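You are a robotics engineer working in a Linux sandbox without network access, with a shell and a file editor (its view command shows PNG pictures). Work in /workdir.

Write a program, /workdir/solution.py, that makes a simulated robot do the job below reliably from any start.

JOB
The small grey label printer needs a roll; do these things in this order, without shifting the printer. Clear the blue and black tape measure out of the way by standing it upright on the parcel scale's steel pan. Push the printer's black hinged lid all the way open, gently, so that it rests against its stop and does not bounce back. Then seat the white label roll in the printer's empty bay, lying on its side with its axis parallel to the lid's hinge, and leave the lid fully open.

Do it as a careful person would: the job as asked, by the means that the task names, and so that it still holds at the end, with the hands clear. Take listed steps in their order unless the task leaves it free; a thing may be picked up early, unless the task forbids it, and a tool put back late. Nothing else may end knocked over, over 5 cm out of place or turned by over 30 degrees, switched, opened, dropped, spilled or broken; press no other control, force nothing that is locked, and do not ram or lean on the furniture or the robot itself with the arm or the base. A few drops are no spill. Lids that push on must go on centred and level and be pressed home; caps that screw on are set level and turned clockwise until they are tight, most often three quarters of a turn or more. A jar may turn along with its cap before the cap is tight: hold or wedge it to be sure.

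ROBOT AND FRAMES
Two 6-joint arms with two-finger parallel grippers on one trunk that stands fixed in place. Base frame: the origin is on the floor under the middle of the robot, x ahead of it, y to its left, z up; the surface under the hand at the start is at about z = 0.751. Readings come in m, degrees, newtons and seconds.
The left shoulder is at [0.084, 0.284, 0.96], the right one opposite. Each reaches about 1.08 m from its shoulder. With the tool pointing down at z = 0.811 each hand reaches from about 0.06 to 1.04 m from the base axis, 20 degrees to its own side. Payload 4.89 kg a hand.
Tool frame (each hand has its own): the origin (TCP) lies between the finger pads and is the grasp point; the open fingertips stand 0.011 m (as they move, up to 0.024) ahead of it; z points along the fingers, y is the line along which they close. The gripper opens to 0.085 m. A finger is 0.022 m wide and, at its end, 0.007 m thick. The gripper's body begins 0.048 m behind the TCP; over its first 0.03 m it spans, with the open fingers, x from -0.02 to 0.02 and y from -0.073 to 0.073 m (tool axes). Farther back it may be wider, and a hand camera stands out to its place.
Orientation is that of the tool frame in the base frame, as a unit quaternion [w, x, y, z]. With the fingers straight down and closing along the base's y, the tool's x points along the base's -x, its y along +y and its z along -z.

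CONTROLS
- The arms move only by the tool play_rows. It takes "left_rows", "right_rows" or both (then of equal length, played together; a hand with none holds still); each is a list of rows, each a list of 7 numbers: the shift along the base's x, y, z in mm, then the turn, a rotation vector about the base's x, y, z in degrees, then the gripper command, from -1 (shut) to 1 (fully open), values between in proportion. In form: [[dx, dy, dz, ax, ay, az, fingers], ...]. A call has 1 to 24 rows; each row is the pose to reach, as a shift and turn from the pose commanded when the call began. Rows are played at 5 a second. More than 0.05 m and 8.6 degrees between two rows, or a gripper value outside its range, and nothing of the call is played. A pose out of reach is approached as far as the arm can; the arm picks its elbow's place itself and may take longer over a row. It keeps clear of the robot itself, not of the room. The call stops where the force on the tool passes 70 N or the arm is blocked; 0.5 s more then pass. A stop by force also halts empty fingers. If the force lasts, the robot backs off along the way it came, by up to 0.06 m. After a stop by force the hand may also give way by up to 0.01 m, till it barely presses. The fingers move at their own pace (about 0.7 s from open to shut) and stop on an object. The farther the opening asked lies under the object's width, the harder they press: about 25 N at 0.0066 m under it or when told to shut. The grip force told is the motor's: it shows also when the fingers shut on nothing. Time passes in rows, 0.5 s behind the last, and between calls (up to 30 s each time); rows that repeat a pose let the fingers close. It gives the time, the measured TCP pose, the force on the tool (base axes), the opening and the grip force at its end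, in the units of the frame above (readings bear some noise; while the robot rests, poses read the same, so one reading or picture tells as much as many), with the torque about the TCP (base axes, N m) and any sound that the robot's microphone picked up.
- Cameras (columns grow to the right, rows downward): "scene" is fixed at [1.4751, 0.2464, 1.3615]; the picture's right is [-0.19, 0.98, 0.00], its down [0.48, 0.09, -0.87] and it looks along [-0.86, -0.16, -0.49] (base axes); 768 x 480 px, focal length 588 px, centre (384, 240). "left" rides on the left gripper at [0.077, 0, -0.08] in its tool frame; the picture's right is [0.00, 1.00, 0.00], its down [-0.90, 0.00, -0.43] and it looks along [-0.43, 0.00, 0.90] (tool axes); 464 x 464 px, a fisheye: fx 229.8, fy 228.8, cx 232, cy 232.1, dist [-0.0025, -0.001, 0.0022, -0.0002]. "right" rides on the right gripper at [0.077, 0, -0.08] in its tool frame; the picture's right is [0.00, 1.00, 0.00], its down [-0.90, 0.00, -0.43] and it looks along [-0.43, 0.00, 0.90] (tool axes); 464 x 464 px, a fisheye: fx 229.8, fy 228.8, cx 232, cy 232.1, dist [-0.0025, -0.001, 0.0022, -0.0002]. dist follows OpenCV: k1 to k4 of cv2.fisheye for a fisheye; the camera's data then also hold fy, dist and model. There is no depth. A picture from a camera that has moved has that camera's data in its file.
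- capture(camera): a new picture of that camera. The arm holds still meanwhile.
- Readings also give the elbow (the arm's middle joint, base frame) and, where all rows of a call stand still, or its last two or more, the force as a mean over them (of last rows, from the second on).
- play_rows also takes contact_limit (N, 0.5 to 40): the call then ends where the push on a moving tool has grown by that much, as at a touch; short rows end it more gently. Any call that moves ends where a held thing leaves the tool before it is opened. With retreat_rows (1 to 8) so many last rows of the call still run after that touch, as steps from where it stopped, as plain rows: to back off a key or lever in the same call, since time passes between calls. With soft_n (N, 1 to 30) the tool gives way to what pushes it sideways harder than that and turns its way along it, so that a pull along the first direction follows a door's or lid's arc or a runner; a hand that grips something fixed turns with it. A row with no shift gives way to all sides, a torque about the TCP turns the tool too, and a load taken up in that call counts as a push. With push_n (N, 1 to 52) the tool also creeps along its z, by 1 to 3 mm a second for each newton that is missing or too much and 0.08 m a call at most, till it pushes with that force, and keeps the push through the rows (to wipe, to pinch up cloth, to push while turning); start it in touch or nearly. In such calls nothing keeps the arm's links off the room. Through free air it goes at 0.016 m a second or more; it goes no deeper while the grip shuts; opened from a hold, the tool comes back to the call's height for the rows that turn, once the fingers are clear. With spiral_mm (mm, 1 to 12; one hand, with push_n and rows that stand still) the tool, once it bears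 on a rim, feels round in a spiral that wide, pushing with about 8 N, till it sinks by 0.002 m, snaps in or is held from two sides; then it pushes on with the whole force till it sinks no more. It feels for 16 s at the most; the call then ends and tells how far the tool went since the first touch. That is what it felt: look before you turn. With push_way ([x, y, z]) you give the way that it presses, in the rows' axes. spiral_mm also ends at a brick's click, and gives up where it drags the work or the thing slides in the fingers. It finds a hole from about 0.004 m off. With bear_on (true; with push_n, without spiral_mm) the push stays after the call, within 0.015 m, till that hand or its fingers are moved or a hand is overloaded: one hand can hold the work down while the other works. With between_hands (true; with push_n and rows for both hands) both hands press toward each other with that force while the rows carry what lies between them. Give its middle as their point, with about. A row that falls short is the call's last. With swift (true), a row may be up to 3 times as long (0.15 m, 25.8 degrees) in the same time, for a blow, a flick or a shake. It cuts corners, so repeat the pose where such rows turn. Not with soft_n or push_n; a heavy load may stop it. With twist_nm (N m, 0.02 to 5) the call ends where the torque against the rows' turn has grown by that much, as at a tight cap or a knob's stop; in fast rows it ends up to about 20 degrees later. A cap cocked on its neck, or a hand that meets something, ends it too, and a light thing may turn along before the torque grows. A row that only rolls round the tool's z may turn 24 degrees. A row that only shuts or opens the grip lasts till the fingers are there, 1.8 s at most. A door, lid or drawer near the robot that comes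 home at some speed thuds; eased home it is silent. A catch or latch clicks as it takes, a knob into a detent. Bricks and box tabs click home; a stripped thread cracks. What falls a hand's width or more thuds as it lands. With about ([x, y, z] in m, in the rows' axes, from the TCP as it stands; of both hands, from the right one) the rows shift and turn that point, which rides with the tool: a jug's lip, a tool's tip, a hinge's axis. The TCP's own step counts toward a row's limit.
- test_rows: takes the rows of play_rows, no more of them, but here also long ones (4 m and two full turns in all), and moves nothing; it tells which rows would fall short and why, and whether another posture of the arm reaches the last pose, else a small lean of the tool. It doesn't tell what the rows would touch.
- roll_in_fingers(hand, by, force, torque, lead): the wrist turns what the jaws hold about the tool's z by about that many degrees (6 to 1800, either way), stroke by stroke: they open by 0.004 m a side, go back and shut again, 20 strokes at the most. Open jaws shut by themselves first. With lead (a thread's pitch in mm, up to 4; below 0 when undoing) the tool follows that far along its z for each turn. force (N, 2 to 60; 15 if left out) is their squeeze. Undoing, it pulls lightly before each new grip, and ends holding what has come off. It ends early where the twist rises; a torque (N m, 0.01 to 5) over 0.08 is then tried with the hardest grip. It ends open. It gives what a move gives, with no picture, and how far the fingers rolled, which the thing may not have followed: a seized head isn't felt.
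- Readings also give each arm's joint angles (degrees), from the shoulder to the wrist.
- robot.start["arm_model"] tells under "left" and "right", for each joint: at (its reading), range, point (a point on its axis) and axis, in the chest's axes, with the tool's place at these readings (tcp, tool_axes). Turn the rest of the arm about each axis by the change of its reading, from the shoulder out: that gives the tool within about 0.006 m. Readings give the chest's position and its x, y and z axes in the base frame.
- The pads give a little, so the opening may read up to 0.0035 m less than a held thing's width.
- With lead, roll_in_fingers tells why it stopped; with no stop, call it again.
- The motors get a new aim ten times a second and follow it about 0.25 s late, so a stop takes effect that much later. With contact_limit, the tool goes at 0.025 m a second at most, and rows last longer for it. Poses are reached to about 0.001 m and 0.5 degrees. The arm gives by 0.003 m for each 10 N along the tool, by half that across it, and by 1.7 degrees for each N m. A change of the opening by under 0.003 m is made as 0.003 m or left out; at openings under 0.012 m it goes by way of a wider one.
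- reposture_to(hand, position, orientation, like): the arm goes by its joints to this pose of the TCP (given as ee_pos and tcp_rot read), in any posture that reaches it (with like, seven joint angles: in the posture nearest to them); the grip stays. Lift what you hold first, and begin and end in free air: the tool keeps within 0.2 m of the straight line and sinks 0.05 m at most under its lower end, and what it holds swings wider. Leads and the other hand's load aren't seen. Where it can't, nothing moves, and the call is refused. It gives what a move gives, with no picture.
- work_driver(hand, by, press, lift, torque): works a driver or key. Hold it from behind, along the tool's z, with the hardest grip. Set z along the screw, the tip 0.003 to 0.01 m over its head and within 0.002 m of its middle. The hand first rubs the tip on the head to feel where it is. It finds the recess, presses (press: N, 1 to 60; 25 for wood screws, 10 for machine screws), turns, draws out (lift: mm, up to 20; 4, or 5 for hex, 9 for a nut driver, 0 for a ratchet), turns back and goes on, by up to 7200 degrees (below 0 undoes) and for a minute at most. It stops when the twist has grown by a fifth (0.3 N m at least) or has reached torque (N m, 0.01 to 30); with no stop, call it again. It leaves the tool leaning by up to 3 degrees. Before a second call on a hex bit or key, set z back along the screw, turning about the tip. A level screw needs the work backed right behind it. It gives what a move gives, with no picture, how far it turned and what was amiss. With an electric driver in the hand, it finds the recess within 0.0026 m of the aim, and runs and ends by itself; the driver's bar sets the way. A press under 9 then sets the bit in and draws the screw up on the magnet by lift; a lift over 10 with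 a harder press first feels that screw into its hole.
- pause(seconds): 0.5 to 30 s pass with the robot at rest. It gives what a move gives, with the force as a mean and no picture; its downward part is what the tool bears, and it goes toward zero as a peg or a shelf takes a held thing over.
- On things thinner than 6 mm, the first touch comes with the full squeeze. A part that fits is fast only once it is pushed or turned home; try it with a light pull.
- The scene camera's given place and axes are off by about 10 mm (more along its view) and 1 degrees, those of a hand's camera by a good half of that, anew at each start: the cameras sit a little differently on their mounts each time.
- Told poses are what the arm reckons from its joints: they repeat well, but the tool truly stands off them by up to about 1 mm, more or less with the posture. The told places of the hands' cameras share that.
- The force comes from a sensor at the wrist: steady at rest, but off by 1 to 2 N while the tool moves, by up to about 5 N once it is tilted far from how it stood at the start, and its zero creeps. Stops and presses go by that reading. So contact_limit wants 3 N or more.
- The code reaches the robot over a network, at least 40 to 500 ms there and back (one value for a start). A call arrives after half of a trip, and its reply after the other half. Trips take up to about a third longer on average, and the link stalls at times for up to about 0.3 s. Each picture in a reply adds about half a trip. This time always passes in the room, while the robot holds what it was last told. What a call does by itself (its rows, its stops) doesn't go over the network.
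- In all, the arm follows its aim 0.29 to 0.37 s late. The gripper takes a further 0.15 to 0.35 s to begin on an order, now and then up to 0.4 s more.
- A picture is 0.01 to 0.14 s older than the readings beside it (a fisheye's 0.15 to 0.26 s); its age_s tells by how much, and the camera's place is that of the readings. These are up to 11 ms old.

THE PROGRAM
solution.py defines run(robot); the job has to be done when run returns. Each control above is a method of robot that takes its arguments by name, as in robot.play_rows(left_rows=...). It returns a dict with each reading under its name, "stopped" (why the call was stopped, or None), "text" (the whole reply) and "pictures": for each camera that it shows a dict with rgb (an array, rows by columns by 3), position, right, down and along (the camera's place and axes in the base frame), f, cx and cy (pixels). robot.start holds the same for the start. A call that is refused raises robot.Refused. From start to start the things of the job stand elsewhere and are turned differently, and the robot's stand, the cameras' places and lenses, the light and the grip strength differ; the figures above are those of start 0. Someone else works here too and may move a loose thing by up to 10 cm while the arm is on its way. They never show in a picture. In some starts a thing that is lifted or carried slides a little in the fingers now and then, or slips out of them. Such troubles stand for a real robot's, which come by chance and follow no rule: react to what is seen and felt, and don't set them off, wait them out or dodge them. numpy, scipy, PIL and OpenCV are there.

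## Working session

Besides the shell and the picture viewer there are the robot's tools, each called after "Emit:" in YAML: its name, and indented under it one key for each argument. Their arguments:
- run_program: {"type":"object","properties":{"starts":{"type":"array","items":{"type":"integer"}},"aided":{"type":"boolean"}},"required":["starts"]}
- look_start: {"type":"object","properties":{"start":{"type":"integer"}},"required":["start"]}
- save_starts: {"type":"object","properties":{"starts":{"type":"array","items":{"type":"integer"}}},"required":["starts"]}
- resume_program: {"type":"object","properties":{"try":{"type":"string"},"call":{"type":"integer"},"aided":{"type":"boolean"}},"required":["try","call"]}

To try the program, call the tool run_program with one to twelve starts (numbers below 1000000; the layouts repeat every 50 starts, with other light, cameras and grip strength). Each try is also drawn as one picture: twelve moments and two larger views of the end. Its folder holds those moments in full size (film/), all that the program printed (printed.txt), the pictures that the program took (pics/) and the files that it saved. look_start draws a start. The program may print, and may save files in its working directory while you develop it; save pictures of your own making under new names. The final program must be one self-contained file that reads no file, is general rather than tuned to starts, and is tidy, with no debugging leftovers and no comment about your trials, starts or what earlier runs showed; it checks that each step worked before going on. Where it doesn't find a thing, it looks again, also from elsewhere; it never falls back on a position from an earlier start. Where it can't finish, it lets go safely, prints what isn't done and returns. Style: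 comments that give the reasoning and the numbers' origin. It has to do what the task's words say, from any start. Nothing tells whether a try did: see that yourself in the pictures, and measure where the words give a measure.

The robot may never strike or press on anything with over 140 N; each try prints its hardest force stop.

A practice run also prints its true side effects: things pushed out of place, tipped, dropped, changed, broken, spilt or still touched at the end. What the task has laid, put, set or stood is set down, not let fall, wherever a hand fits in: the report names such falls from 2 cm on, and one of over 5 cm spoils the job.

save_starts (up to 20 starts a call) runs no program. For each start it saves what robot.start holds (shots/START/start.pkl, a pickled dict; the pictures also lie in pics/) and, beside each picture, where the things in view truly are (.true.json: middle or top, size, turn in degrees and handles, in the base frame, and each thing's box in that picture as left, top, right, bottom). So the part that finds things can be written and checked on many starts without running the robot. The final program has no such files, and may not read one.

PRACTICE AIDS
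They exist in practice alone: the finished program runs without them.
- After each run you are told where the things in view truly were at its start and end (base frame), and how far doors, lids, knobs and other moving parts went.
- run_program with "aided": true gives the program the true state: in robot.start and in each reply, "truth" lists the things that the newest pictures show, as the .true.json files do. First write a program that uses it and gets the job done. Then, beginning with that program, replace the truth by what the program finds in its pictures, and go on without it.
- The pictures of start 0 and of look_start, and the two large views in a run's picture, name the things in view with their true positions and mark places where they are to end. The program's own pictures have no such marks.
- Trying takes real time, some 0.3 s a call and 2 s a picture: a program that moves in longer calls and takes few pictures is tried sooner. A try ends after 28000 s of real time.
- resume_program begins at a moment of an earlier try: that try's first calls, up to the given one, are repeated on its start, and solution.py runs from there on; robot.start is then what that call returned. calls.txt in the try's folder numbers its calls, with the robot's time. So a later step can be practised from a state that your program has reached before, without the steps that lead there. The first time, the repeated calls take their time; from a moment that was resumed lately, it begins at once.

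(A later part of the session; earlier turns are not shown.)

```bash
        rolling = abs(np.diff(rolls, prepend=self.arm.solve(self.aim if start is None else start)[0][0, 5])).sum(1)
        cost = np.array(dislikes) + 0.05 * np.exp((least - room) / 0.01) + 2e-5 * rolling
        return [(cost[k], poses[k], notes[k]) for k in np.argsort(cost) if room[k] >= least and abs(rolls[k]).max() < 165]

    def route(self, goal):
        """A clear way to the goal, or None. Two via poses are bent away from what is in the way."""
        start = self.aim
        needed = min(0.02, *(self.room_left([start, goal]) - 0.004))
        rolls = self.arm.solve([start, goal])[0][:, 5] * self.arm.sense
        t = np.array([[0.25], [0.75]])
        vias = np.c_[start[:3, 3] + t * (goal - start)[:3, 3], start[:3, 2] + t * (goal - start)[:3, 2], rolls[0] + t * (rolls[1] - rolls[0])]
        spread = np.array([0.08, 0.08, 0.08, 0.2, 0.2, 0.0, 25.0])  # of a via's place, direction and roll

        def rate(trial):
            stops = [start, *self.arm.rolled(trial[:, :3], unit(trial[:, 3:6]), trial[:, 6]), goal]
            way = [p for a, b in zip(stops, stops[1:]) for p in self.arm.sweep(a, b)]
            left = self.room_left(way)
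            return 0.04 * len(way) + 10 * np.maximum(0.04 - left, 0).sum() + 100 * max(needed - left.min(), 0), way, left.min()

        best = rate(vias)
        dice = np.random.default_rng(0)
        for attempt in range(600):
            if best[2] > 0.035 or (attempt > 120 and best[2] >= needed):
                break
            trial = vias + dice.normal(size=vias.shape) * spread * dice.uniform(0.2, 1.2) * (dice.random(vias.shape) < 0.5)
            rated = rate(trial)
            if rated[0] < best[0]:
                vias, best = trial, rated
        return best[1] if best[2] >= needed else None

    def follow(self, way, grip=None):
        """Along a way through free air, which nothing should stop."""
        if way is None:
            raise Failed("the %s arm finds no clear way" % self.side)
        stopped = self.play([*way, way[-1], way[-1]], grip)
        if stopped:
            raise Failed("the %s arm did not get through: %s" % (self.side, stopped))
        self.aim = self.pose  # at rest in free air the two agree; this clears what earlier stops left unknown

    def travel(self, goal, grip=None):
        self.follow(self.route(goal), grip)

    def carry(self, goal):
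        """Takes the load to the goal, if it can, straight and just clear of things: it then has not far to fall."""
        way = np.array([self.aim, *self.arm.sweep(self.aim, goal, 0.03)])
        middles = placed(way, self.load[0][None])
        heights = self.room.bench[2, 3] + np.arange(-0.05, 0.3, 0.004)
        clear = self.room.clearance(middles * (1, 1, 0) + heights[:, None] * Z) > self.load[1] + 0.01
        span = np.linalg.norm(middles[..., :2] - middles[:, 0, :2], axis=-1)
        way[:, 2, 3] += (heights[clear.argmax(1)] - span).max(1) - middles[:, 0, 2]  # slopes of 45 degrees at most
        stops = [self.aim, *way, goal]
        if self.room_left(way).min() > min(0.008, self.room_left([way[0], goal]).min() - 0.002) > -0.004:
            self.follow([p for a, b in zip(stops, stops[1:]) for p in line(a, b, 0.045)])
        else:
            self.go(way[0])
            self.travel(goal)
E
python3 - <<'E'
s=open('/workdir/src/a_model.py').read()
s=s.replace('''    def floor(self''','''    def clearance(self, points):
        return np.min([box_gap(points, frame, box) for _, frame, box in self.obstacles()], 0)

    def floor(self''')
open('/workdir/src/a_model.py','w').write(s)
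s=open('/workdir/src/a_geom.py').read()
s=s.replace('''def turn_between''','''def apart(a, b):
    return np.linalg.norm(a[:3, 3] - b[:3, 3])


def turn_between''')
open('/workdir/src/a_geom.py','w').write(s)
s=open('/workdir/src/e_plan.py').read()
s=s.replace("raised(0.085, seat)","raised(0.09, seat)")
open('/workdir/src/e_plan.py','w').write(s)
E
cat > src/f_job.py <<'E'


# ---------------------------------------------------------------- the job

TRIES = 8  # for one step; a thing that is moved or slips out costs one


def first(choices, what):
    for choice in choices:
        return choice
    raise Failed("the arm has no room or reach to " + what)


class Job:
    def __init__(self, robot):
        self.robot, self.room = robot, Room()
        self.hands = left, right = [Hand(robot, side, self.room) for side in ("left", "right")]
        left.other, right.other = right, left
        self.hand = left
        self.quirks = {name: Quirks() for name in ("scene", "left", "right")}
        self.tape, self.roll = Tape(), Roll()
        self.last_seen = {}  # by a loose thing's name: where it was last seen, put or lost

    # ------------------------------------------------------------ looking

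    def view(self, camera=None):
        camera = camera or self.hand.side
        return View(self.robot.capture(camera=camera)["pictures"][camera], self.quirks[camera])

    def look(self, target, distance, earlier, least=0.025):
        """A view of the target, unlike those from the earlier poses; its own pose is added to them."""
        hand = self.hand
        ways = (hand.route(place) for farther in (0, 0.06, 0.12)
                for _, (place,), _ in hand.ranked(viewpoints(target, distance + farther, earlier), least=least)[:16:4])
        hand.follow(first(filter(None, ways), "look"), OPEN)
        earlier.append(hand.aim)
        return self.view()

    def find_printer(self):
        """A first guess of its frame, from the start's pictures or else from looks round high over the bench."""
        views = {name: View(picture, self.quirks[name]) for name, picture in self.robot.start["pictures"].items()}
        lookouts = [(hand, shift((x, y * side, 1.25)) @ turn(Z, heading) @ turn(Y, -25) @ turn(Z, 90 * side) @ DOWN)
                    for heading in (20, -20) for hand, side, x, y in ((self.hands[1], -1, 0.45, 0.12), (self.hands[0], 1, 0.35, 0.15))]
        while True:
            # The hand cameras are nearer and better placed than the scene camera, so they go first.
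            guesses = [(name != "scene", merit, frame) for name, view in views.items() for frame, merit in [spot_printer(view)] if merit]
            if guesses:
                self.room.printer = self.room.bench = max(guesses, key=lambda guess: guess[:2])[2]
                return
            if not lookouts:
                raise Failed("the printer is not to be seen")
            hand, place = lookouts.pop(0)
            hand.travel(place)
            views = {name: self.view(name) for name in (hand.side, "scene")}

    def choose_hand(self):
        """The arm nearer to the printer does the job; the other draws back."""
        rib = apply(self.room.printer, (RIB_U, 0, 0))
        self.hand = min(self.hands, key=lambda hand: np.linalg.norm(hand.arm.base - rib))
        idle = self.hand.other
        side = np.sign(idle.arm.base[1])
        rests = [(0.05 * (0.5 - y), [shift((x, side * y, 1.24)) @ DOWN], None) for x in (0.3, 0.42) for y in (0.3, 0.4, 0.5)]
        idle.travel(first(idle.ranked(rests, least=0.03), "draw back")[1][0])

    def survey(self):
        """Views from several sides fix the printer, and how the camera sits, to under a millimetre."""
        room = self.room
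        room.things[Tape.name] = room.printer, (*LID[:4], 0, 0.08)  # until it is seen: anywhere on the lid
        views, places = [], []
        for aside, distance in ((0, 0.2), (0, 0.15), (-0.07, 0.13), (0.07, 0.13), (0, 0.13), (-0.05, 0.15), (0.05, 0.15), (0, 0.17)):
            views.append(self.look(apply(room.printer, (-0.16, aside, 0)), distance, places, least=0.03 if views else 0.05))
            guess, merit = spot_printer(views[0])
            room.printer, fitting = fit_printer(views, guess if merit and len(views) == 1 else room.printer, slice(0, 10))
            room.bench = room.printer
            self.note("survey", fitting)
            if fitting > 260:  # of 60 marks a view
                top = apply(room.printer, grid([-0.14], (-0.03, 0, 0.03), TOP_Z))
                white = np.median([view.colour(top) for view in views], (0, 1))
                views[0].quirks.white = white / white.mean()
                return
        raise Failed("the printer's outline does not fit its pictures")

    def check_printer(self, earlier):
        """Looks whether the printer still stands where it did. Gives the view and the lid's angle."""
        room = self.room
        for _ in range(4):
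            view = self.look(apply(room.printer, (-0.09, 0, 0.02)), 0.17, earlier)
            for guess in (room.printer, spot_printer(view, room.printer[2, 3])[0]):
                frame, fitting = (None, 0) if guess is None else fit_printer([view], guess, slice(7, 10))
                if fitting > 38:
                    if abs(apply(frame - room.printer, corners(LID))).max() > 0.0015:  # less is this one view's error
                        room.printer = frame
                    angle = lid_angle(view, frame)
                    room.swing_lid(angle)
                    self.note("check", fitting, angle)
                    return view, angle
        raise Failed("the printer's outline does not fit its pictures")

    def find_pan(self):
        room, places = self.room, []
        for u, v in ((-0.2, -0.33), (-0.3, -0.3), (-0.12, -0.3), (-0.2, -0.42), (-0.2, -0.2), (-0.35, -0.38), (-0.5, -0.3)):
            target = apply(room.bench, (u, v, PAN_UP - HINGE_UP))
            pan, merit = spot_pan(self.look(target, 0.27, places), target[2])
            self.note("pan", merit, frame=pan, name="scale platter")
            if merit:
                room.pan, room.things["scale"] = pan, (pan, SCALE)
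                return
        raise Failed("the scale's pan is not to be seen")

    def locate(self, thing, likely):
        """The thing's frame, and three views that agree on it.

        Looks where it was last, or else at the likely place, and then all over the bench.
        """
        room, overviews = self.room, []
        last = self.last_seen.get(thing.name, likely)
        tour = apply(room.bench, [(u, v, -0.06) for u, v in ((-0.18, -0.33), (-0.5, -0.3), (-0.45, 0), (-0.15, 0.08), (0.1, 0), (-0.6, -0.55))])
        for target in (last, last, *tour):
            with contextlib.suppress(Failed):  # a place that the arm cannot look at is passed over
                views = [self.look(target, 0.22, overviews)]
                glimpse, places = thing.spot(views, room.floor, target, 0.35), overviews[-1:]
                self.note("glimpse", frame=glimpse, name=thing.name, views=views, thing=thing)
                while glimpse is not None and len(views) < 5:
                    views.append(self.look(glimpse[:3, 3], 0.14, places))
                    frame = thing.spot(views[-3:], room.floor, glimpse[:3, 3], 0.15) if len(views) > 2 else None
                    if len(views) > 2: self.note("found", frame=frame, name=thing.name, views=views[-3:], thing=thing)
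                    if frame is not None:
                        self.remember(thing, frame)
                        return frame, views[-3:]
        raise Failed("the %s is not to be seen" % thing.name)

    def remember(self, thing, frame):
        self.room.things[thing.name] = frame, thing.box
        self.last_seen[thing.name] = frame[:3, 3]

    # ------------------------------------------------------------ taking and setting down

    def plan(self, thing, grasps, placings):
        """The best way to take the thing that can end in one of the placings, or None."""
        hand, plans, holds = self.hand, [], set()
        for cost, taking, (hold, width) in hand.ranked(grasps, [thing.name]):
            if hold.tobytes() not in holds and all(cost < total for total, _ in plans):
                holds.add(hold.tobytes())
                onward = hand.ranked(placings(self.room, hold), (thing.name, "printer", "lid"), start=taking[1])
                plans += [(cost + more, (taking, width, placing, end)) for more, placing, end in onward[:1]]
        return min(plans, key=lambda plan: plan[0])[1] if plans else None

    def move(self, thing, frame, views, grasps, placings, put, stopovers):
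        """One try at bringing the thing to its place. If no hold that it offers will do for that,
        it is laid down in a way that offers a better one. The caller looks what came of it."""
        hand, grasps = self.hand, list(grasps)
        plan = self.plan(thing, grasps, placings)
        if plan is None:
            plan, put = self.plan(thing, grasps, stopovers), self.set_down
        if plan is None:
            raise Failed("the arm has no room or reach to take the %s" % thing.name)
        taking, width, placing, end = plan
        try:
            self.take(thing, frame, views, taking, width)
            hand.carry(placing[0])
            put(*placing)
            self.remember(thing, end)
        except Failed as trouble:
            self.note("TROUBLE %s" % trouble)
            if hand.load:
                self.put_back(thing, taking)

    def take(self, thing, frame, views, taking, width):
        """Picks the thing up, if a last look from just above still shows it there."""
        hand, room = self.hand, self.room
        hand.travel(taking[0], OPEN)
        view = self.view()
        resting = abs(frame[2, 3] - thing.height(frame) - room.floor(frame[:3, 3])) < 1e-6
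        better = thing.refine([*views, view, view], frame, FINE, room.floor if resting else None)
        self.note("near", frame=better, name=thing.name, views=[view], thing=thing)
        if thing.merit(view, better) < 0.9 or apart(better, frame) > 0.008:
            raise Failed("the %s has moved" % thing.name)
        near, grasp, lifted = better @ inverse(frame) @ taking
        hand.go(near)
        if not hand.touch(grasp, 0.005, 4) or apart(hand.pose, grasp) < 0.003:
            hand.set_grip(SHUT)
            hand.load = (inverse(grasp) @ better)[:3, 3], thing.radius, width
        self.note("grip", np.degrees(np.arccos(-grasp[2, 2])))
        if not hand.holds():
            hand.set_grip(OPEN)
            hand.go(near)
            raise Failed("the fingers did not get round the %s" % thing.name)
        del room.things[thing.name]
        hand.go(lifted, 0.01)

    def set_down(self, above, down, away):
        """Lets go only once the thing is felt to stand."""
        hand = self.hand
        hand.go(above)
        if not hand.touch(raised(-0.015, down), 0.002):
            raise Failed("nothing is felt under the load")
        self.note("down", (hand.pose - down)[2, 3])
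        hand.set_grip(OPEN)
        hand.go(raised(max((hand.pose - down)[2, 3], 0), away))

    def put_back(self, thing, taking):
        """After a carry that failed: what is still held goes back where it was taken from."""
        hand = self.hand
        near, grasp, lifted = taking
        with contextlib.suppress(Failed):
            if hand.holds():
                hand.carry(lifted)
                self.set_down(lifted, grasp, near)
        self.let_go()
        under = hand.pose[:3, 3] * (1, 1, 0) + (self.room.floor(hand.pose[:3, 3]) + 0.04) * Z
        self.remember(thing, shift(under))

    def let_go(self):
        """Lowers what is still held onto whatever is under it, opens the fingers and draws them back."""
        hand = self.hand
        if hand.load:
            with contextlib.suppress(Failed):
                if hand.holds():
                    hand.touch(raised(-0.3, hand.aim), 0.004)
            hand.set_grip(OPEN)
            hand.touch(hand.aim @ shift(-0.05 * Z), 0.005, 6)

    # ------------------------------------------------------------ the tape measure

    def clear_tape(self):
        room = self.room
        self.find_pan()
        for _ in range(TRIES):
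            tape, views = self.locate(self.tape, apply(room.printer, (-0.06, 0, 0.04)))
            if tape[2, 2] > 0.95 and box_gap(tape[:3, 3], room.pan, (*PAN[:4], -1, 0.1)) < -0.045:
                return
            self.move(self.tape, tape, views, tape_grasps(tape), tape_placings, self.set_down, tape_stopovers)
        raise Failed("the tape measure does not stay on the pan")

    # ------------------------------------------------------------ the lid

    def unlatch(self, surely_shut):
        """Prises the lid out of its catch, which then holds it ajar."""
        hand, room = self.hand, self.room
        _, (above, pinch, *_), _ = first(hand.ranked(rib_levers(room.printer), ("printer", "lid"), least=0), "take the lid by its rib")
        hand.travel(above, jaws(0.07))
        hand.touch(raised(0.004, pinch), 0.005, 4)
        if not hand.touch(raised(-0.01, pinch), 0.001, 3 if surely_shut else 8):  # a lid left ajar is pressed shut first
            hand.go(above)
            raise Failed("the printer's top is not felt")
        error = (hand.pose - pinch)[2, 3] - (tip(RIB_LENGTH) - tip(hand.gap)) * pinch[2, 2]
        self.note("touch", error, np.degrees(np.arccos(-pinch[2, 2])))
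        pinch = raised(error, pinch)
        if surely_shut:  # touch gives the height better than pictures do
            room.printer, room.bench = raised(error, room.printer), raised(error, room.bench)
        for angle in ROCKS:
            far = raised(0.001, rocked(room.printer, pinch, angle))
            hand.go(pinch)
            hand.set_grip(SHUT)
            hand.play(line(pinch, far, step_turn=4.1) + [far] * 2 + [raised(0.003, far)] * 3)
            self.note("rocked")
            pull = hand.force[2]
            hand.set_grip(jaws(0.074))
            self.note("let go", hand.force[2] - pull)
            if hand.force[2] - pull < 5:  # that last lift takes about 3 N with a free lid, 7 N or more with a caught one
                break
        hand.go(raised(0.024, far))

    def sweep_lid(self, start):
        """Hooks a fingertip under the lid's edge, swings the lid up, and eases it against its stop."""
        hand, printer = self.hand, self.room.printer
        _, _, hook = first(hand.ranked(lid_sweeps(printer), ("printer", "lid")), "lift the lid")
        hand.travel(raised(0.035, hook(start, -0.012)), OPEN)
        hand.go(hook(start, -0.012))
        hand.go(hook(start, -0.004))
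        hand.touch(hook(start, 0.004), 0.0005)
        entry = hook(start, 0)
        depth = (hand.pose - entry)[:3, 3] @ (hook(start, 1) - entry)[:3, 3]
        self.note("entry", depth, hook.args[1:3], np.ravel(hook.args[3:]))

        def under(angle):  # the finger goes in deeper only once it lies flat enough not to jam
            return hook(angle, depth + np.interp(angle, (3, 35, 70), (0, 0.0005, 0.010)))

        hand.go(under(start), 0.002, contact_limit=6)
        stopped = hand.play([under(a) for a in np.r_[start:LID_STOP - 5:2, LID_STOP - 5]], contact_limit=6)
        self.note("arc %s" % stopped)
        if not stopped:
            free = hand.feel()
            for angle in np.arange(LID_STOP - 4.5, LID_STOP + 4, 0.5):
                hand.play([under(angle)] * 3)
                if (free - hand.force) @ printer[:3, 0] > 2:  # the stop; the printer would slide at 8 N
                    break
            self.note("stop", angle)
            hand.go(under(LID_STOP - 5), 0.002)
        hand.go(hand.aim @ shift(-0.05 * Z))

    def open_lid(self):
        for attempt in range(TRIES // 2 + 1):
            angle = self.check_printer([])[1]
            if angle > LID_STOP - 2:
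                return
            if angle < 20:
                self.unlatch(surely_shut=attempt == 0)
            self.sweep_lid(LID_AJAR if angle < 20 else angle - 8)
            self.room.swing_lid(LID_STOP)
        raise Failed("the lid does not stay open")

    # ------------------------------------------------------------ the roll

    def lower_into_bay(self, above, seat, away):
        """The side guides leave 6 mm at each end; if the roll lands on one or on the rim, it is tried a little aside."""
        hand = self.hand
        for aside in ((0, 0), (0, 0.005), (0, -0.005), (-0.004, 0), (0.004, 0), (0, 0.012), (0, -0.012)):
            place = shift(self.room.printer[:3, :2] @ aside) @ seat
            hand.go(raised(0.06, place), 0.01)
            hand.touch(place, 0.004, 3.5)
            self.note("seat", (hand.pose - seat)[2, 3])
            if (hand.pose - place)[2, 3] < 0.003:
                hand.set_grip(jaws(hand.gap + 0.004))  # the bay has no room for more
                hand.go(raised(0.045, place), 0.01)
                hand.go(away, grip=OPEN)
                return
        hand.go(raised(0.06, place), 0.01)
        hand.go(above)
        raise Failed("the roll does not go down into the bay")

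    def roll_is_seated(self):
        places = []
        views = [self.check_printer(places)[0] for _ in range(2)]
        seated = self.room.printer @ shift(ROLL_SEATED) @ turn(Z, 90)
        roll = self.roll.refine(views, seated, ROUGH[1:] + FINE)
        self.note("bay", (inverse(seated) @ roll)[:3, 3], frame=roll, name="roll", views=views, thing=self.roll)
        seen = np.mean([self.roll.merit(view, roll) for view in views]) > 0.8
        return seen and apart(roll, seated) < 0.018 and abs(roll[:3, 0] @ seated[:3, 0]) > 0.98

    def seat_roll(self):
        room = self.room
        for _ in range(TRIES):
            roll, views = self.locate(self.roll, apply(room.bench, (-0.5, -0.2, -0.03)))
            self.move(self.roll, roll, views, roll_grasps(roll), roll_placings, self.lower_into_bay, roll_stopovers)
            if box_gap(self.last_seen[Roll.name], room.printer, PRINTER) < 0.1 and self.roll_is_seated():
                self.remember(self.roll, room.printer @ shift(ROLL_SEATED) @ turn(Z, 90))
                return
        raise Failed("the roll does not get into the bay")

    def run(self):
        self.find_printer()
        self.note("first")
        self.choose_hand()
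        self.survey()
        self.clear_tape()
        self.open_lid()
        self.seat_roll()
        self.note("end")
E
python3 - <<'E'
s=open('/workdir/src/a_model.py').read()
s=s.replace('''    def obstacles(self''','''    def swing_lid(self, angle):
        self.things["lid"] = self.printer @ turn(Y, angle if angle > 10 else 0), (*LID[:5], 0.015)  # with its rib

    def obstacles(self''').replace("PAN = (-0.185, 0.185, -0.13, 0.13, -PAN_UP, 0)\n","PAN = (-0.185, 0.185, -0.13, 0.13, -PAN_UP, 0)\nSCALE = (-0.195, 0.195, -0.205, 0.135, -PAN_UP, 0)  # with the panel in front\n")
open('/workdir/src/a_model.py','w').write(s)
s=open('/workdir/src/b_printer.py').read()
s=s.replace("def spot_printer(view):","def spot_printer(view, height=BENCH_Z + HINGE_UP):").replace("KEYS, BENCH_Z + HINGE_UP, top","KEYS, height, top")
open('/workdir/src/b_printer.py','w').write(s)
E
./mk.sh; cat > t27.py <<'E'
from off import *
import sys
def tp(t): return shift(t.get('top',t.get('centre')))@turn(Z,t['yaw'])
def sim(j,h,thing,frame,plan):
    taking,width,placing,end=plan; h.aim=h.pose=taking[2]; h.load=(inverse(taking[1])@frame)[:3,3],thing.radius,width; del j.room.things[thing.name]
    log=[]
    def follow(way,grip=None): log.append('NOWAY' if way is None else '%d rows top %.3f room %.0f'%(len(way),max(p[2,3] for p in way)-j.room.bench[2,3],1000*h.room_left(way).min()))
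    def go(p): log.append('FALLBACK'); h.aim=p
    h.follow=follow; h.go=go; h.carry(placing[0]); h.load=None; j.remember(thing,end)
    return '%s lean %.0f/%.0f w%.0f %s'%(thing.name[:4],*np.degrees(np.arccos(-np.array([taking[1][2,2],placing[1][2,2]]).clip(-1,1))),width*1000,' '.join(log))
if __name__=='__main__':
  for s in range(int(sys.argv[1]),40,2):
    j,h,F=mock(s); T=dev.truth(s); room=j.room; t=time.time(); out=[]
    room.pan=tp(T['scale platter']); room.things['scale']=room.pan,SCALE
    tape=tp(T['tape measure']); j.remember(j.tape,tape)
    p=j.plan(j.tape,list(tape_grasps(tape)),tape_placings); out.append(p and sim(j,h,j.tape,tape,p))
    L=h.ranked(rib_levers(F),('printer',),0); out.append(L and 'lever %.0f room %.0f'%(np.degrees(np.arccos(-L[0][1][1][2,2])),1000*h.room_left(L[0][1],('printer',)).min()))
    if 'label roll' in T:
        room.swing_lid(100); roll=tp(T['label roll']); j.remember(j.roll,roll)
        p=j.plan(j.roll,list(roll_grasps(roll)),roll_placings); out.append(p and sim(j,h,j.roll,roll,p))
    print(s,*out,'%.0fs'%(time.time()-t),sep='|')
E
sed -i 's/^import functools/import contextlib\nimport functools/' src/a_geom.py; ./mk.sh; (python3 t27.py 0 > o0.txt 2>&1 & python3 t27.py 1 > o1.txt 2>&1; wait); sort -n o0.txt o1.txt
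```

```text
0|tape lean 15/15 w32 16 rows top 0.074 room 11|lever 12 room 13|roll lean 12/18 w80 20 rows top 0.097 room 8|1s
1|tape lean 10/10 w32 14 rows top 0.074 room 12|lever 8 room 25|roll lean 12/14 w80 22 rows top 0.093 room 9|1s
2|tape lean 15/15 w32 16 rows top 0.074 room 11|lever 12 room 11|roll lean 12/18 w80 24 rows top 0.097 room 8|1s
3|tape lean 15/15 w32 16 rows top 0.074 room 11|lever 12 room 15|roll lean 12/18 w80 19 rows top 0.097 room 8|1s
4|tape lean 55/55 w32 FALLBACK NOWAY|[]|roll lean 18/22 w80 20 rows top 0.097 room 9|3s
5|tape lean 19/15 w32 23 rows top 0.076 room 10|lever 18 room 10|roll lean 12/18 w80 23 rows top 0.097 room 8|1s
6|tape lean 10/10 w32 19 rows top 0.074 room 11|lever 12 room 20|roll lean 6/14 w80 22 rows top 0.097 room 8|1s
7|tape lean 25/25 w32 14 rows top 0.073 room 11|lever 12 room 4|roll lean 18/22 w80 23 rows top 0.097 room 9|1s
8|tape lean 20/20 w32 14 rows top 0.074 room 12|lever 12 room 10|roll lean 12/18 w80 22 rows top 0.097 room 8|1s
9|tape lean 10/10 w32 14 rows top 0.074 room 11|lever 8 room 26|roll lean 6/14 w80 23 rows top 0.093 room 8|1s
10|tape lean 16/15 w32 18 rows top 0.075 room 11|lever 18 room 8|roll lean 12/18 w80 22 rows top 0.097 room 8|1s
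11|tape lean 20/20 w32 16 rows top 0.074 room 11|lever 15 room 7|roll lean 12/18 w80 22 rows top 0.093 room 8|1s
12|tape lean 25/25 w32 20 rows top 0.074 room 11|lever 12 room 27|roll lean 6/14 w80 20 rows top 0.097 room 8|1s
13|tape lean 25/25 w32 12 rows top 0.073 room 11|lever 12 room 48|roll lean 10/13 w80 13 rows top 0.098 room 8|2s
14|tape lean 25/25 w32 16 rows top 0.073 room 12|lever 12 room 1|roll lean 18/22 w80 25 rows top 0.097 room 9|1s
15|tape lean 20/20 w32 15 rows top 0.074 room 11|lever 12 room 8|roll lean 12/18 w80 27 rows top 0.097 room 8|1s
16|tape lean 15/15 w32 19 rows top 0.074 room 11|lever 15 room 9|roll lean 12/18 w80 21 rows top 0.097 room 8|1s
17|tape lean 15/15 w32 14 rows top 0.074 room 11|lever 12 room 14|roll lean 12/18 w80 21 rows top 0.097 room 8|1s
18|tape lean 21/20 w32 16 rows top 0.075 room 11|lever 18 room 5|roll lean 18/22 w80 18 rows top 0.097 room 9|1s
19|tape lean 20/20 w32 11 rows top 0.074 room 10|lever 12 room 44|roll lean 18/22 w80 14 rows top 0.097 room 8|2s
20|tape lean 20/20 w32 12 rows top 0.074 room 10|lever 18 room 4|roll lean 18/22 w80 24 rows top 0.097 room 9|1s
21|tape lean 5/5 w32 15 rows top 0.074 room 10|lever 8 room 29|roll lean 0/13 w80 23 rows top 0.097 room 8|1s
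22|tape lean 5/5 w32 16 rows top 0.074 room 11|lever 8 room 28|roll lean 6/14 w80 18 rows top 0.097 room 8|1s
23|tape lean 15/15 w32 18 rows top 0.074 room 11|lever 15 room 12|roll lean 16/18 w80 38 rows top 0.141 room 7|1s
24|tape lean 20/20 w32 19 rows top 0.074 room 11|lever 18 room 2|roll lean 18/22 w80 21 rows top 0.097 room 8|1s
25|tape lean 15/15 w32 21 rows top 0.074 room 10|lever 15 room 12|roll lean 12/18 w80 19 rows top 0.097 room 8|1s
26|tape lean 10/10 w32 16 rows top 0.074 room 11|lever 12 room 21|roll lean 6/14 w80 22 rows top 0.097 room 8|1s
27|tape lean 25/25 w32 12 rows top 0.074 room 11|[]|roll lean 18/22 w80 15 rows top 0.097 room 8|1s
28|tape lean 15/15 w32 14 rows top 0.074 room 11|lever 12 room 11|roll lean 12/18 w80 22 rows top 0.097 room 8|1s
29|tape lean 16/10 w32 16 rows top 0.076 room 12|lever 12 room 17|roll lean 6/14 w80 14 rows top 0.097 room 8|1s
30|tape lean 15/15 w32 16 rows top 0.074 room 11|lever 15 room 10|roll lean 12/18 w80 17 rows top 0.097 room 8|1s
31|tape lean 25/25 w32 16 rows top 0.074 room 11|lever 18 room 1|roll lean 18/22 w80 21 rows top 0.097 room 8|1s
32|tape lean 15/15 w32 23 rows top 0.074 room 11|lever 12 room 23|roll lean 6/14 w80 16 rows top 0.098 room 8|1s
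33|tape lean 10/10 w32 14 rows top 0.074 room 12|lever 12 room 23|roll lean 12/14 w80 19 rows top 0.097 room 8|1s
34|tape lean 22/20 w32 24 rows top 0.076 room 12|lever 22 room 5|roll lean 18/22 w80 16 rows top 0.097 room 8|1s
35|tape lean 16/10 w32 16 rows top 0.076 room 12|lever 12 room 20|roll lean 6/14 w80 22 rows top 0.097 room 8|1s
36|tape lean 15/15 w32 19 rows top 0.074 room 10|lever 12 room 18|roll lean 6/14 w80 21 rows top 0.097 room 8|1s
37|tape lean 20/20 w32 12 rows top 0.074 room 11|lever 18 room 8|roll lean 12/18 w80 20 rows top 0.097 room 8|1s
38|tape lean 15/15 w32 16 rows top 0.074 room 11|lever 12 room 18|roll lean 6/14 w80 20 rows top 0.097 room 8|1s
39|tape lean 15/15 w32 16 rows top 0.074 room 12|lever 8 room 33|roll lean 0/13 w80 19 rows top 0.098 room 8|1s
```

```bash
cd /workdir && ls && wc -l src/* && cat mk.sh && cat src/a_geom.py src/a_model.py
```

```text
build.sh
calls.py
data.py
dev.py
m.png
mk.sh
mont.py
o0.txt
o1.txt
off.py
pics
rel.py
runs
shots
solution.py
src
src_v1
start0
summ.py
summ2.py
t1.py
t10.py
t11.py
t12.py
t13.py
t14.py
t2.py
t20.py
t21.py
t22.py
t23.py
t24.py
t25.py
t26.py
t27.py
t3.py
t4.py
t5.py
t6.py
t7.py
t8.py
t9.py
v
   70 src/a_geom.py
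   53 src/a_model.py
  105 src/b_printer.py
  118 src/b_see.py
  194 src/b_things.py
   96 src/c_arm.py
  163 src/d_move.py
  136 src/e_plan.py
  349 src/f_job.py
  151 src/old_b_see.py
   14 src/x1.py
   28 src/x10.py
   19 src/x2.py
   25 src/x3.py
   22 src/x4.py
   18 src/x5.py
   41 src/x6.py
   11 src/x7.py
   12 src/x8.py
   33 src/x9.py
   42 src/x_common.py
   29 src/y1.py
   50 src/z_dev.py
 1779 total
#!/bin/bash
cat src/a_geom.py src/a_model.py src/b_see.py src/b_printer.py $(ls src/b_things.py 2>/dev/null) src/c_arm.py src/d_move.py src/e_plan.py src/f_job.py src/z_dev.py > solution.py
python3 -m pyflakes solution.py 2>/dev/null || python3 -c "import ast;ast.parse(open('solution.py').read())"
import contextlib
import functools
import itertools

import cv2
import numpy as np
from scipy import ndimage, optimize
from scipy.spatial.transform import Rotation

X, Y, Z = np.eye(3)


# ---------------------------------------------------------------- geometry

def unit(v):
    return v / np.maximum(np.linalg.norm(v, axis=-1, keepdims=True), 1e-12)


def pose(rot=np.eye(3), at=(0, 0, 0)):
    out = np.eye(4)
    out[:3, :3], out[:3, 3] = rot, at
    return out


def shift(by):
    return pose(at=by)


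def turn(axis, degrees):
    return pose(Rotation.from_rotvec(np.radians(degrees) * np.asarray(axis, float)).as_matrix())


def raised(by, place):
    return shift(by * Z) @ place


def about(point, rotation):
    return shift(point) @ rotation @ shift(-np.asarray(point))


def apply(frame, points):
    return np.asarray(points, float) @ frame[:3, :3].T + frame[:3, 3]


def inverse(frame):
    return np.linalg.inv(frame)


def apart(a, b):
    return np.linalg.norm(a[:3, 3] - b[:3, 3])


def turn_between(a, b):
    """Rotation vector (degrees, base axes) that takes pose a's attitude to pose b's."""
    return Rotation.from_matrix(b[:3, :3] @ a[:3, :3].T).as_rotvec(degrees=True)


def line(a, b, step=0.04, step_turn=7.0):
    """Poses on the straight way from a (left out) to b."""
    by, rot = b[:3, 3] - a[:3, 3], turn_between(a, b)
    n = int(max(np.linalg.norm(by) / step, np.linalg.norm(rot) / step_turn)) + 1
    return [pose((turn(rot, k / n) @ a)[:3, :3], a[:3, 3] + by * k / n) for k in range(1, n + 1)]


def box_gap(points, frame, box):
    """Distance of points from a box (x0, x1, y0, y1, z0, z1) in that frame; below 0 inside."""
    local = (points - frame[:3, 3]) @ frame[:3, :3]
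    out = np.maximum(np.array(box[0::2]) - local, local - np.array(box[1::2]))
    return np.linalg.norm(np.maximum(out, 0), axis=-1) + np.minimum(out.max(-1), 0)


# ---------------------------------------------------------------- the things and their sizes
# Sizes (m) are measured from hand camera pictures and by touch. The printer's frame has its origin
# in the middle of the hinge: u runs from the printer's front to the hinge, v along the hinge, z up.

BENCH_Z = 0.751  # about, in the base frame; the survey finds the true height
HINGE_UP, PAN_UP = 0.118, 0.061  # over the bench
TOP_Z, TOP_FRONT, TOP_REAR, TOP_HALF = 0.0055, -0.21, -0.1225, 0.0847  # the white top before the lid
LID_HALF, LID_AJAR, LID_STOP = 0.0845, 1.3, 100.0
LID = (-0.1205, 0, -LID_HALF, LID_HALF, -0.005, 0.0045)
RIB_U, RIB_LENGTH, RIB_THICK = -0.1115, 0.06, 0.008  # the low grip on the lid
PAN = (-0.185, 0.185, -0.13, 0.13, -PAN_UP, 0)
SCALE = (-0.195, 0.195, -0.205, 0.135, -PAN_UP, 0)  # with the panel in front
TAPE_FOOT, TAPE_THICK, TAPE_LENGTH = 0.0335, 0.032, 0.068
ROLL_RADIUS, ROLL_HALF, ROLL_PAST = 0.04, 0.05, 0.005
ROLL_RELEASE, ROLL_SEATED = (-0.060, 0, -0.012), (-0.066, 0, -0.059)
FURNITURE = [
    ("post", (-0.395, -0.36, 0.224, 0.252, -0.12, 1.5)), ("lamp switch", (-0.433, -0.395, 0.209, 0.267, 0.232, 0.32)),
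    ("shut carton", (0.06, 0.30, -0.635, -0.165, -0.118, 0.133)), ("open carton", (-0.34, 0.03, -1.15, -0.56, -0.115, 0.235)),
    ("lamp boxes", (-0.45, -0.36, -1.1, -0.484, -0.118, 0.11)), ("socket", (-0.175, -0.065, 0.215, 0.31, -0.115, 0.02)),
    ("bench", (-0.78, 0.42, -2, 0.33, -0.2, -0.115))]
PRINTER = (-0.212, 0.005, -0.085, 0.085, -0.115, TOP_Z)
PRINTER_PARTS = PRINTER, (-0.19, -0.16, -0.06, 0.06, 0, 0.014), (-0.285, -0.21, -0.065, 0.065, -0.115, -0.085)  # with keys and tray


class Room:
    """What the arms have to keep clear of, and what loose things may rest on."""

    def __init__(self):
        self.bench = None  # the printer's frame as first found; it stays if the printer is nudged
        self.printer = None
        self.pan = None
        self.things = {}  # name: (frame, box)

    def swing_lid(self, angle):
        self.things["lid"] = self.printer @ turn(Y, angle if angle > 10 else 0), (*LID[:5], 0.015)  # with its rib

    def obstacles(self):
        if self.bench is None:
            return [("anything on the bench", np.eye(4), (0.2, 2, -2, 2, 0, 1.11))]
        return ([(name, self.bench, box) for name, box in FURNITURE] + [("printer", self.printer, box) for box in PRINTER_PARTS]
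                + [(name, *thing) for name, thing in self.things.items()])

    def clearance(self, points):
        return np.min([box_gap(points, frame, box) for _, frame, box in self.obstacles()], 0)

    def floor(self, points):
        """The height of the top that lies under each point."""
        height = np.full(points.shape[:-1], self.bench[2, 3] - HINGE_UP)
        for frame, box in ((self.pan, PAN), (self.printer, PRINTER)):
            if frame is not None:
                height = np.where(box_gap(points, frame, (*box[:4], -9, 9)) < 0, frame[2, 3] + box[5], height)
        return height
```

```bash
cd /workdir && cat src/c_arm.py src/d_move.py
```

```text
# ---------------------------------------------------------------- the arm's shape and reach

# Balls (x, y, z, radius; tool frame) that cover the open gripper, and then its camera and the last wrist link.
GRIPPER_BALLS = ([(x, y, 0.005, 0.0065) for x in (-0.005, 0.005) for y in (-0.046, 0.046)]
                 + [(0, y, z, r) for y in (-0.052, 0.052) for z, r in ((-0.014, 0.012), (-0.045, 0.024), (-0.075, 0.024))]
                 + [(0, 0, -0.07, 0.03)])
HAND_BALLS = np.array(GRIPPER_BALLS + [(0.085, 0, -0.095, 0.026), (-0.04, 0, -0.105, 0.034)]
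                      + [(0, 0, z, 0.043) for z in (-0.11, -0.15, -0.19, -0.23, -0.26)])


class Arm:
    """Closed-form kinematics of one arm, in the elbow-up posture that it starts in.

    Three parallel joints swing in an upright plane that the first joint aims; the wrist stands
    out sideways from that plane. All lengths and signs are read from the robot's arm model.
    """

    def __init__(self, start, side):
        model = start["arm_model"][side]
        used = [0, 1, 3, 4, 5, 6]  # the third entry is a dummy joint
        point = np.array(model["point"])[used] + start["chest position"]
        axis = np.array(model["axis"])[used]
        across = axis[1]
        self.limits = np.array(model["range"])[used]
        self.base = point[0]
        self.sense = np.sign(axis[0, 2])  # the two arms are mirror images
        self.out = (point - self.base) @ across
        flat = point - np.outer(self.out, across)
        self.upper, self.fore = np.linalg.norm(np.diff(flat[1:4], axis=0), axis=1)
        self.wrist = abs((point[5] - point[4]) @ axis[4])
        self.hand = abs((np.array(model["tcp"]) + start["chest position"] - point[4]) @ axis[5])

    def _plane(self, tcp, tool_z):
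        """Heading of the arm's plane, its normal, and the direction of the middle wrist link."""
        centre = tcp - self.hand * tool_z - self.base
        span = np.maximum(np.hypot(centre[:, 0], centre[:, 1]), abs(self.out[4]) + 1e-6)
        heading = np.arctan2(centre[:, 1], centre[:, 0]) - np.arcsin(self.out[4] / span)
        across = np.stack([-np.sin(heading), np.cos(heading), 0 * heading], -1)
        return centre, heading, across, unit(np.cross(tool_z, across))

    def solve(self, poses):
        """For tool poses: joint angles, degrees left to the nearest limit, and covering balls."""
        poses = np.asarray(poses).reshape(-1, 4, 4)
        tool_x, tool_y, tool_z, tcp = (poses[:, :3, k] for k in range(4))
        centre, heading, across, link = self._plane(tcp, tool_z)
        ahead = np.cross(across, Z)
        inner = centre - self.wrist * link
        r, h = (inner * ahead).sum(-1), inner[:, 2]
        cos_elbow = (r * r + h * h - self.upper ** 2 - self.fore ** 2) / (2 * self.upper * self.fore)
        bend = np.arccos(np.clip(cos_elbow, -1, 1))
        lean = np.arctan2(r, h) - np.arctan2(self.fore * np.sin(bend), self.upper + self.fore * np.cos(bend))
        q = np.degrees(np.stack([
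            self.sense * heading, lean, bend,
            lean + bend + np.arctan2(link[:, 2], (link * ahead).sum(-1)),
            np.arccos(np.clip(self.sense * (tool_z * across).sum(-1), -1, 1)),
            self.sense * np.arctan2((tool_y * link).sum(-1), -(tool_x * link).sum(-1))], -1))
        spare = np.minimum(q - self.limits[:, 0], self.limits[:, 1] - q).min(-1)
        # The wrist is singular where the tool lies along the plane's normal: keep 20 degrees off.
        spare = np.minimum(spare, np.minimum(q[:, 4], 180 - q[:, 4]) - 20)
        spare = np.minimum(spare, 175 - q[:, 3])  # beyond that the hand folds back onto the forearm
        spare = np.where(np.hypot(centre[:, 0], centre[:, 1]) > 0.22, spare, -90)

        elbow = self.base + self.upper * (np.sin(lean)[:, None] * ahead + np.cos(lean)[:, None] * Z)
        wrist2 = self.base + inner
        wrist1 = wrist2 + (self.out[3] - self.out[4]) * across
        outward = -np.sign(self.out[4]) * across
        balls = [(self.base + t * (elbow - self.base) + self.out[1] * across, 0.062) for t in np.linspace(0, 1, 7)]
        balls += [(elbow + t * (wrist1 - elbow), 0.039) for t in np.linspace(0, 1, 21)]
        balls += [(elbow - 0.02 * outward, 0.06), (wrist1 + 0.02 * outward, 0.045), ((wrist1 + wrist2) / 2, 0.042), (wrist2 - 0.02 * link, 0.045),
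                  (wrist2 + 0.04 * link, 0.042)]
        hand = np.einsum("nij,kj->nki", poses[:, :3, :3], HAND_BALLS[:, :3]) + tcp[:, None]
        centres = np.concatenate([hand, np.stack([c for c, _ in balls], 1)], 1)
        return q, spare, centres, np.r_[HAND_BALLS[:, 3], [radius for _, radius in balls]]

    def sweep(self, a, b, step=0.04):
        """Poses from a to b: the TCP goes straight and the last joint never passes its end stop."""
        rolls = self.solve([a, b])[0][:, 5] * self.sense
        t = np.linspace(0, 1, 121)[:, None]
        tcp = a[:3, 3] + t * (b[:3, 3] - a[:3, 3])
        tool_z = unit(a[:3, 2] + t * (b[:3, 2] - a[:3, 2]))
        way = self.rolled(tcp, tool_z, rolls[0] + t[:, 0] * (rolls[1] - rolls[0]))
        turns = Rotation.from_matrix(way[1:, :3, :3] @ way[:-1, :3, :3].transpose(0, 2, 1)).magnitude()
        effort = np.cumsum(np.maximum(np.degrees(turns) / 6.0, np.linalg.norm(np.diff(tcp, axis=0), axis=1) / step))
        marks = np.linspace(0, effort[-1], int(effort[-1]) + 2)[1:-1]
        return list(way[np.searchsorted(effort, marks) + 1]) + [b]

    def rolled(self, tcp, tool_z, roll):
        """Tool poses from their places, directions and last joint angles."""
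        link = self._plane(tcp, tool_z)[3]
        roll = np.radians(roll)[:, None]
        tool_x = -np.cos(roll) * link - np.sin(roll) * np.cross(tool_z, link)
        out = np.tile(np.eye(4), (len(tcp), 1, 1))
        out[:, :3] = np.stack([tool_x, np.cross(tool_z, tool_x), tool_z, tcp], -1)
        return out


# ---------------------------------------------------------------- moving

OPEN, SHUT = 1.0, -1.0
JAW = 0.085  # full opening


class Failed(Exception):
    """A step that did not work."""


def jaws(width):
    """Gripper command for that opening."""
    return float(np.clip(2 * width / JAW - 1, SHUT, OPEN))


class Hand:
    """One arm with its gripper. The room tells what it has to keep clear of."""

    def __init__(self, robot, side, room):
        self.robot, self.side, self.room = robot, side, room
        self.arm = Arm(robot.start, side)
        self.other = None
        self.grip = OPEN
        self.load = None  # what it carries: middle (tool frame), radius, width between the fingers
        self.read(robot.start)
        self.aim = self.pose  # the commanded pose, from which rows count

    def read(self, reply):
        rot = Rotation.from_quat(np.roll(reply[self.side + "_tcp_rot"], -1)).as_matrix()
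        self.pose = pose(rot, reply[self.side + "_ee_pos"])
        self.force = np.array(reply[self.side + "_force"])
        self.gap = reply[self.side + "_finger_gap"]
        self.reply = reply

    def holds(self):
        return self.load is not None and abs(self.gap - self.load[2]) < 0.006

    def play(self, poses, grip=None, **options):
        """Goes through these poses; returns why it was stopped, or None."""
        self.grip = self.grip if grip is None else grip
        for begin in range(0, len(poses), 24):
            part = poses[begin:begin + 24]
            rows = [[*(1000 * (p[:3, 3] - self.aim[:3, 3])), *turn_between(self.aim, p), self.grip] for p in part]
            reply = self.robot.play_rows(**{self.side + "_rows": np.round(rows, 3).tolist()}, **options)
            self.read(reply)
            # A row out of reach is cut short without a stop being told, so compare for oneself.
            stopped = reply["stopped"] or ("it fell short" if apart(self.pose, part[-1]) > 0.015 else None)
            self.aim = self.pose if stopped else part[-1]
            if self.load and not self.holds():
                raise Failed("the load has slipped out of the fingers")
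            if stopped:
                return stopped
        return None

    def set_grip(self, grip):
        self.load = None
        self.play([self.aim] * 4, grip)

    def feel(self):
        """The force at rest, which is much steadier than that read in motion."""
        self.read(self.robot.pause(seconds=0.5))
        return self.force

    def go(self, goal, step=0.02, **options):
        """Straight to the goal, so far a row."""
        return self.play(line(self.aim, goal, step), **options)

    def touch(self, goal, step, limit=3):
        """Straight toward the goal until something is in the way; tells whether something was.

        The force reading wavers in motion, so a touch counts only when a second try gets no farther.
        """
        for attempt in range(8):
            before = self.pose
            if not self.go(goal, min(step, 0.001) if attempt else step, contact_limit=limit + 0.5 * (attempt > 0)):
                return False
            if attempt and apart(self.pose, before) < 0.0015:
                break
        return True

    def room_left(self, poses, touching=()):
        """For each pose, the least distance to anything in the room; below 0 also when out of reach.

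        The gripper may come near the things named in touching.
        """
        poses = np.asarray(poses).reshape(-1, 4, 4)
        _, spare, centres, radii = self.arm.solve(poses)
        left = (spare - 4) * 0.002  # a degree of joint travel counts like 2 mm of room
        for name, frame, box in self.room.obstacles():
            skip = len(GRIPPER_BALLS) if name in touching else 0
            left = np.minimum(left, (box_gap(centres[:, skip:], frame, box) - radii[skip:]).min(1))
        if self.load:
            left = np.minimum(left, self.room.clearance(placed(poses, self.load[0][None])[:, 0]) - self.load[1])
        _, _, others, other_radii = self.other.arm.solve(self.other.pose)
        between = np.linalg.norm(centres[:, ::2, None] - others[0, ::2], axis=-1) - radii[::2, None] - other_radii[::2]
        return np.minimum(left, between.min((1, 2)) - 0.03)

    def ranked(self, options, touching=(), least=0.002, start=None):
        """The options that leave that much room, the best first, each as its cost, poses and note."""
        options = list(options)
        if not options:
            return []
        dislikes, poses, notes = zip(*options)
        poses = np.array(poses)
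        room = self.room_left(poses, touching).reshape(poses.shape[:2]).min(1)
        rolls = self.arm.solve(poses)[0][:, 5].reshape(poses.shape[:2])
        rolling = abs(np.diff(rolls, prepend=self.arm.solve(self.aim if start is None else start)[0][0, 5])).sum(1)
        cost = np.array(dislikes) + 0.05 * np.exp((least - room) / 0.01) + 2e-5 * rolling
        return [(cost[k], poses[k], notes[k]) for k in np.argsort(cost) if room[k] >= least and abs(rolls[k]).max() < 165]

    def route(self, goal):
        """A clear way to the goal, or None. Two via poses are bent away from what is in the way."""
        start = self.aim
        needed = min(0.02, *(self.room_left([start, goal]) - 0.004))
        rolls = self.arm.solve([start, goal])[0][:, 5] * self.arm.sense
        t = np.array([[0.25], [0.75]])
        vias = np.c_[start[:3, 3] + t * (goal - start)[:3, 3], start[:3, 2] + t * (goal - start)[:3, 2], rolls[0] + t * (rolls[1] - rolls[0])]
        spread = np.array([0.08, 0.08, 0.08, 0.2, 0.2, 0.0, 25.0])  # of a via's place, direction and roll

        def rate(trial):
            stops = [start, *self.arm.rolled(trial[:, :3], unit(trial[:, 3:6]), trial[:, 6]), goal]
            way = [p for a, b in zip(stops, stops[1:]) for p in self.arm.sweep(a, b)]
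            left = self.room_left(way)
            return 0.04 * len(way) + 10 * np.maximum(0.04 - left, 0).sum() + 100 * max(needed - left.min(), 0), way, left.min()

        best = rate(vias)
        dice = np.random.default_rng(0)
        for attempt in range(600):
            if best[2] > 0.035 or (attempt > 120 and best[2] >= needed):
                break
            trial = vias + dice.normal(size=vias.shape) * spread * dice.uniform(0.2, 1.2) * (dice.random(vias.shape) < 0.5)
            rated = rate(trial)
            if rated[0] < best[0]:
                vias, best = trial, rated
        return best[1] if best[2] >= needed else None

    def follow(self, way, grip=None):
        """Along a way through free air, which nothing should stop."""
        if way is None:
            raise Failed("the %s arm finds no clear way" % self.side)
        stopped = self.play([*way, way[-1], way[-1]], grip)
        if stopped:
            raise Failed("the %s arm did not get through: %s" % (self.side, stopped))
        self.aim = self.pose  # at rest in free air the two agree; this clears what earlier stops left unknown

    def travel(self, goal, grip=None):
        self.follow(self.route(goal), grip)

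    def carry(self, goal):
        """Takes the load to the goal, if it can, straight and just clear of things: it then has not far to fall."""
        way = np.array([self.aim, *self.arm.sweep(self.aim, goal, 0.03)])
        middles = placed(way, self.load[0][None])
        heights = self.room.bench[2, 3] + np.arange(-0.05, 0.3, 0.004)
        clear = self.room.clearance(middles * (1, 1, 0) + heights[:, None] * Z) > self.load[1] + 0.01
        span = np.linalg.norm(middles[..., :2] - middles[:, 0, :2], axis=-1)
        way[:, 2, 3] += (heights[clear.argmax(1)] - span).max(1) - middles[:, 0, 2]  # slopes of 45 degrees at most
        stops = [self.aim, *way, goal]
        if self.room_left(way).min() > min(0.008, self.room_left([way[0], goal]).min() - 0.002) > -0.004:
            self.follow([p for a, b in zip(stops, stops[1:]) for p in line(a, b, 0.045)])
        else:
            self.go(way[0])
            self.travel(goal)
```

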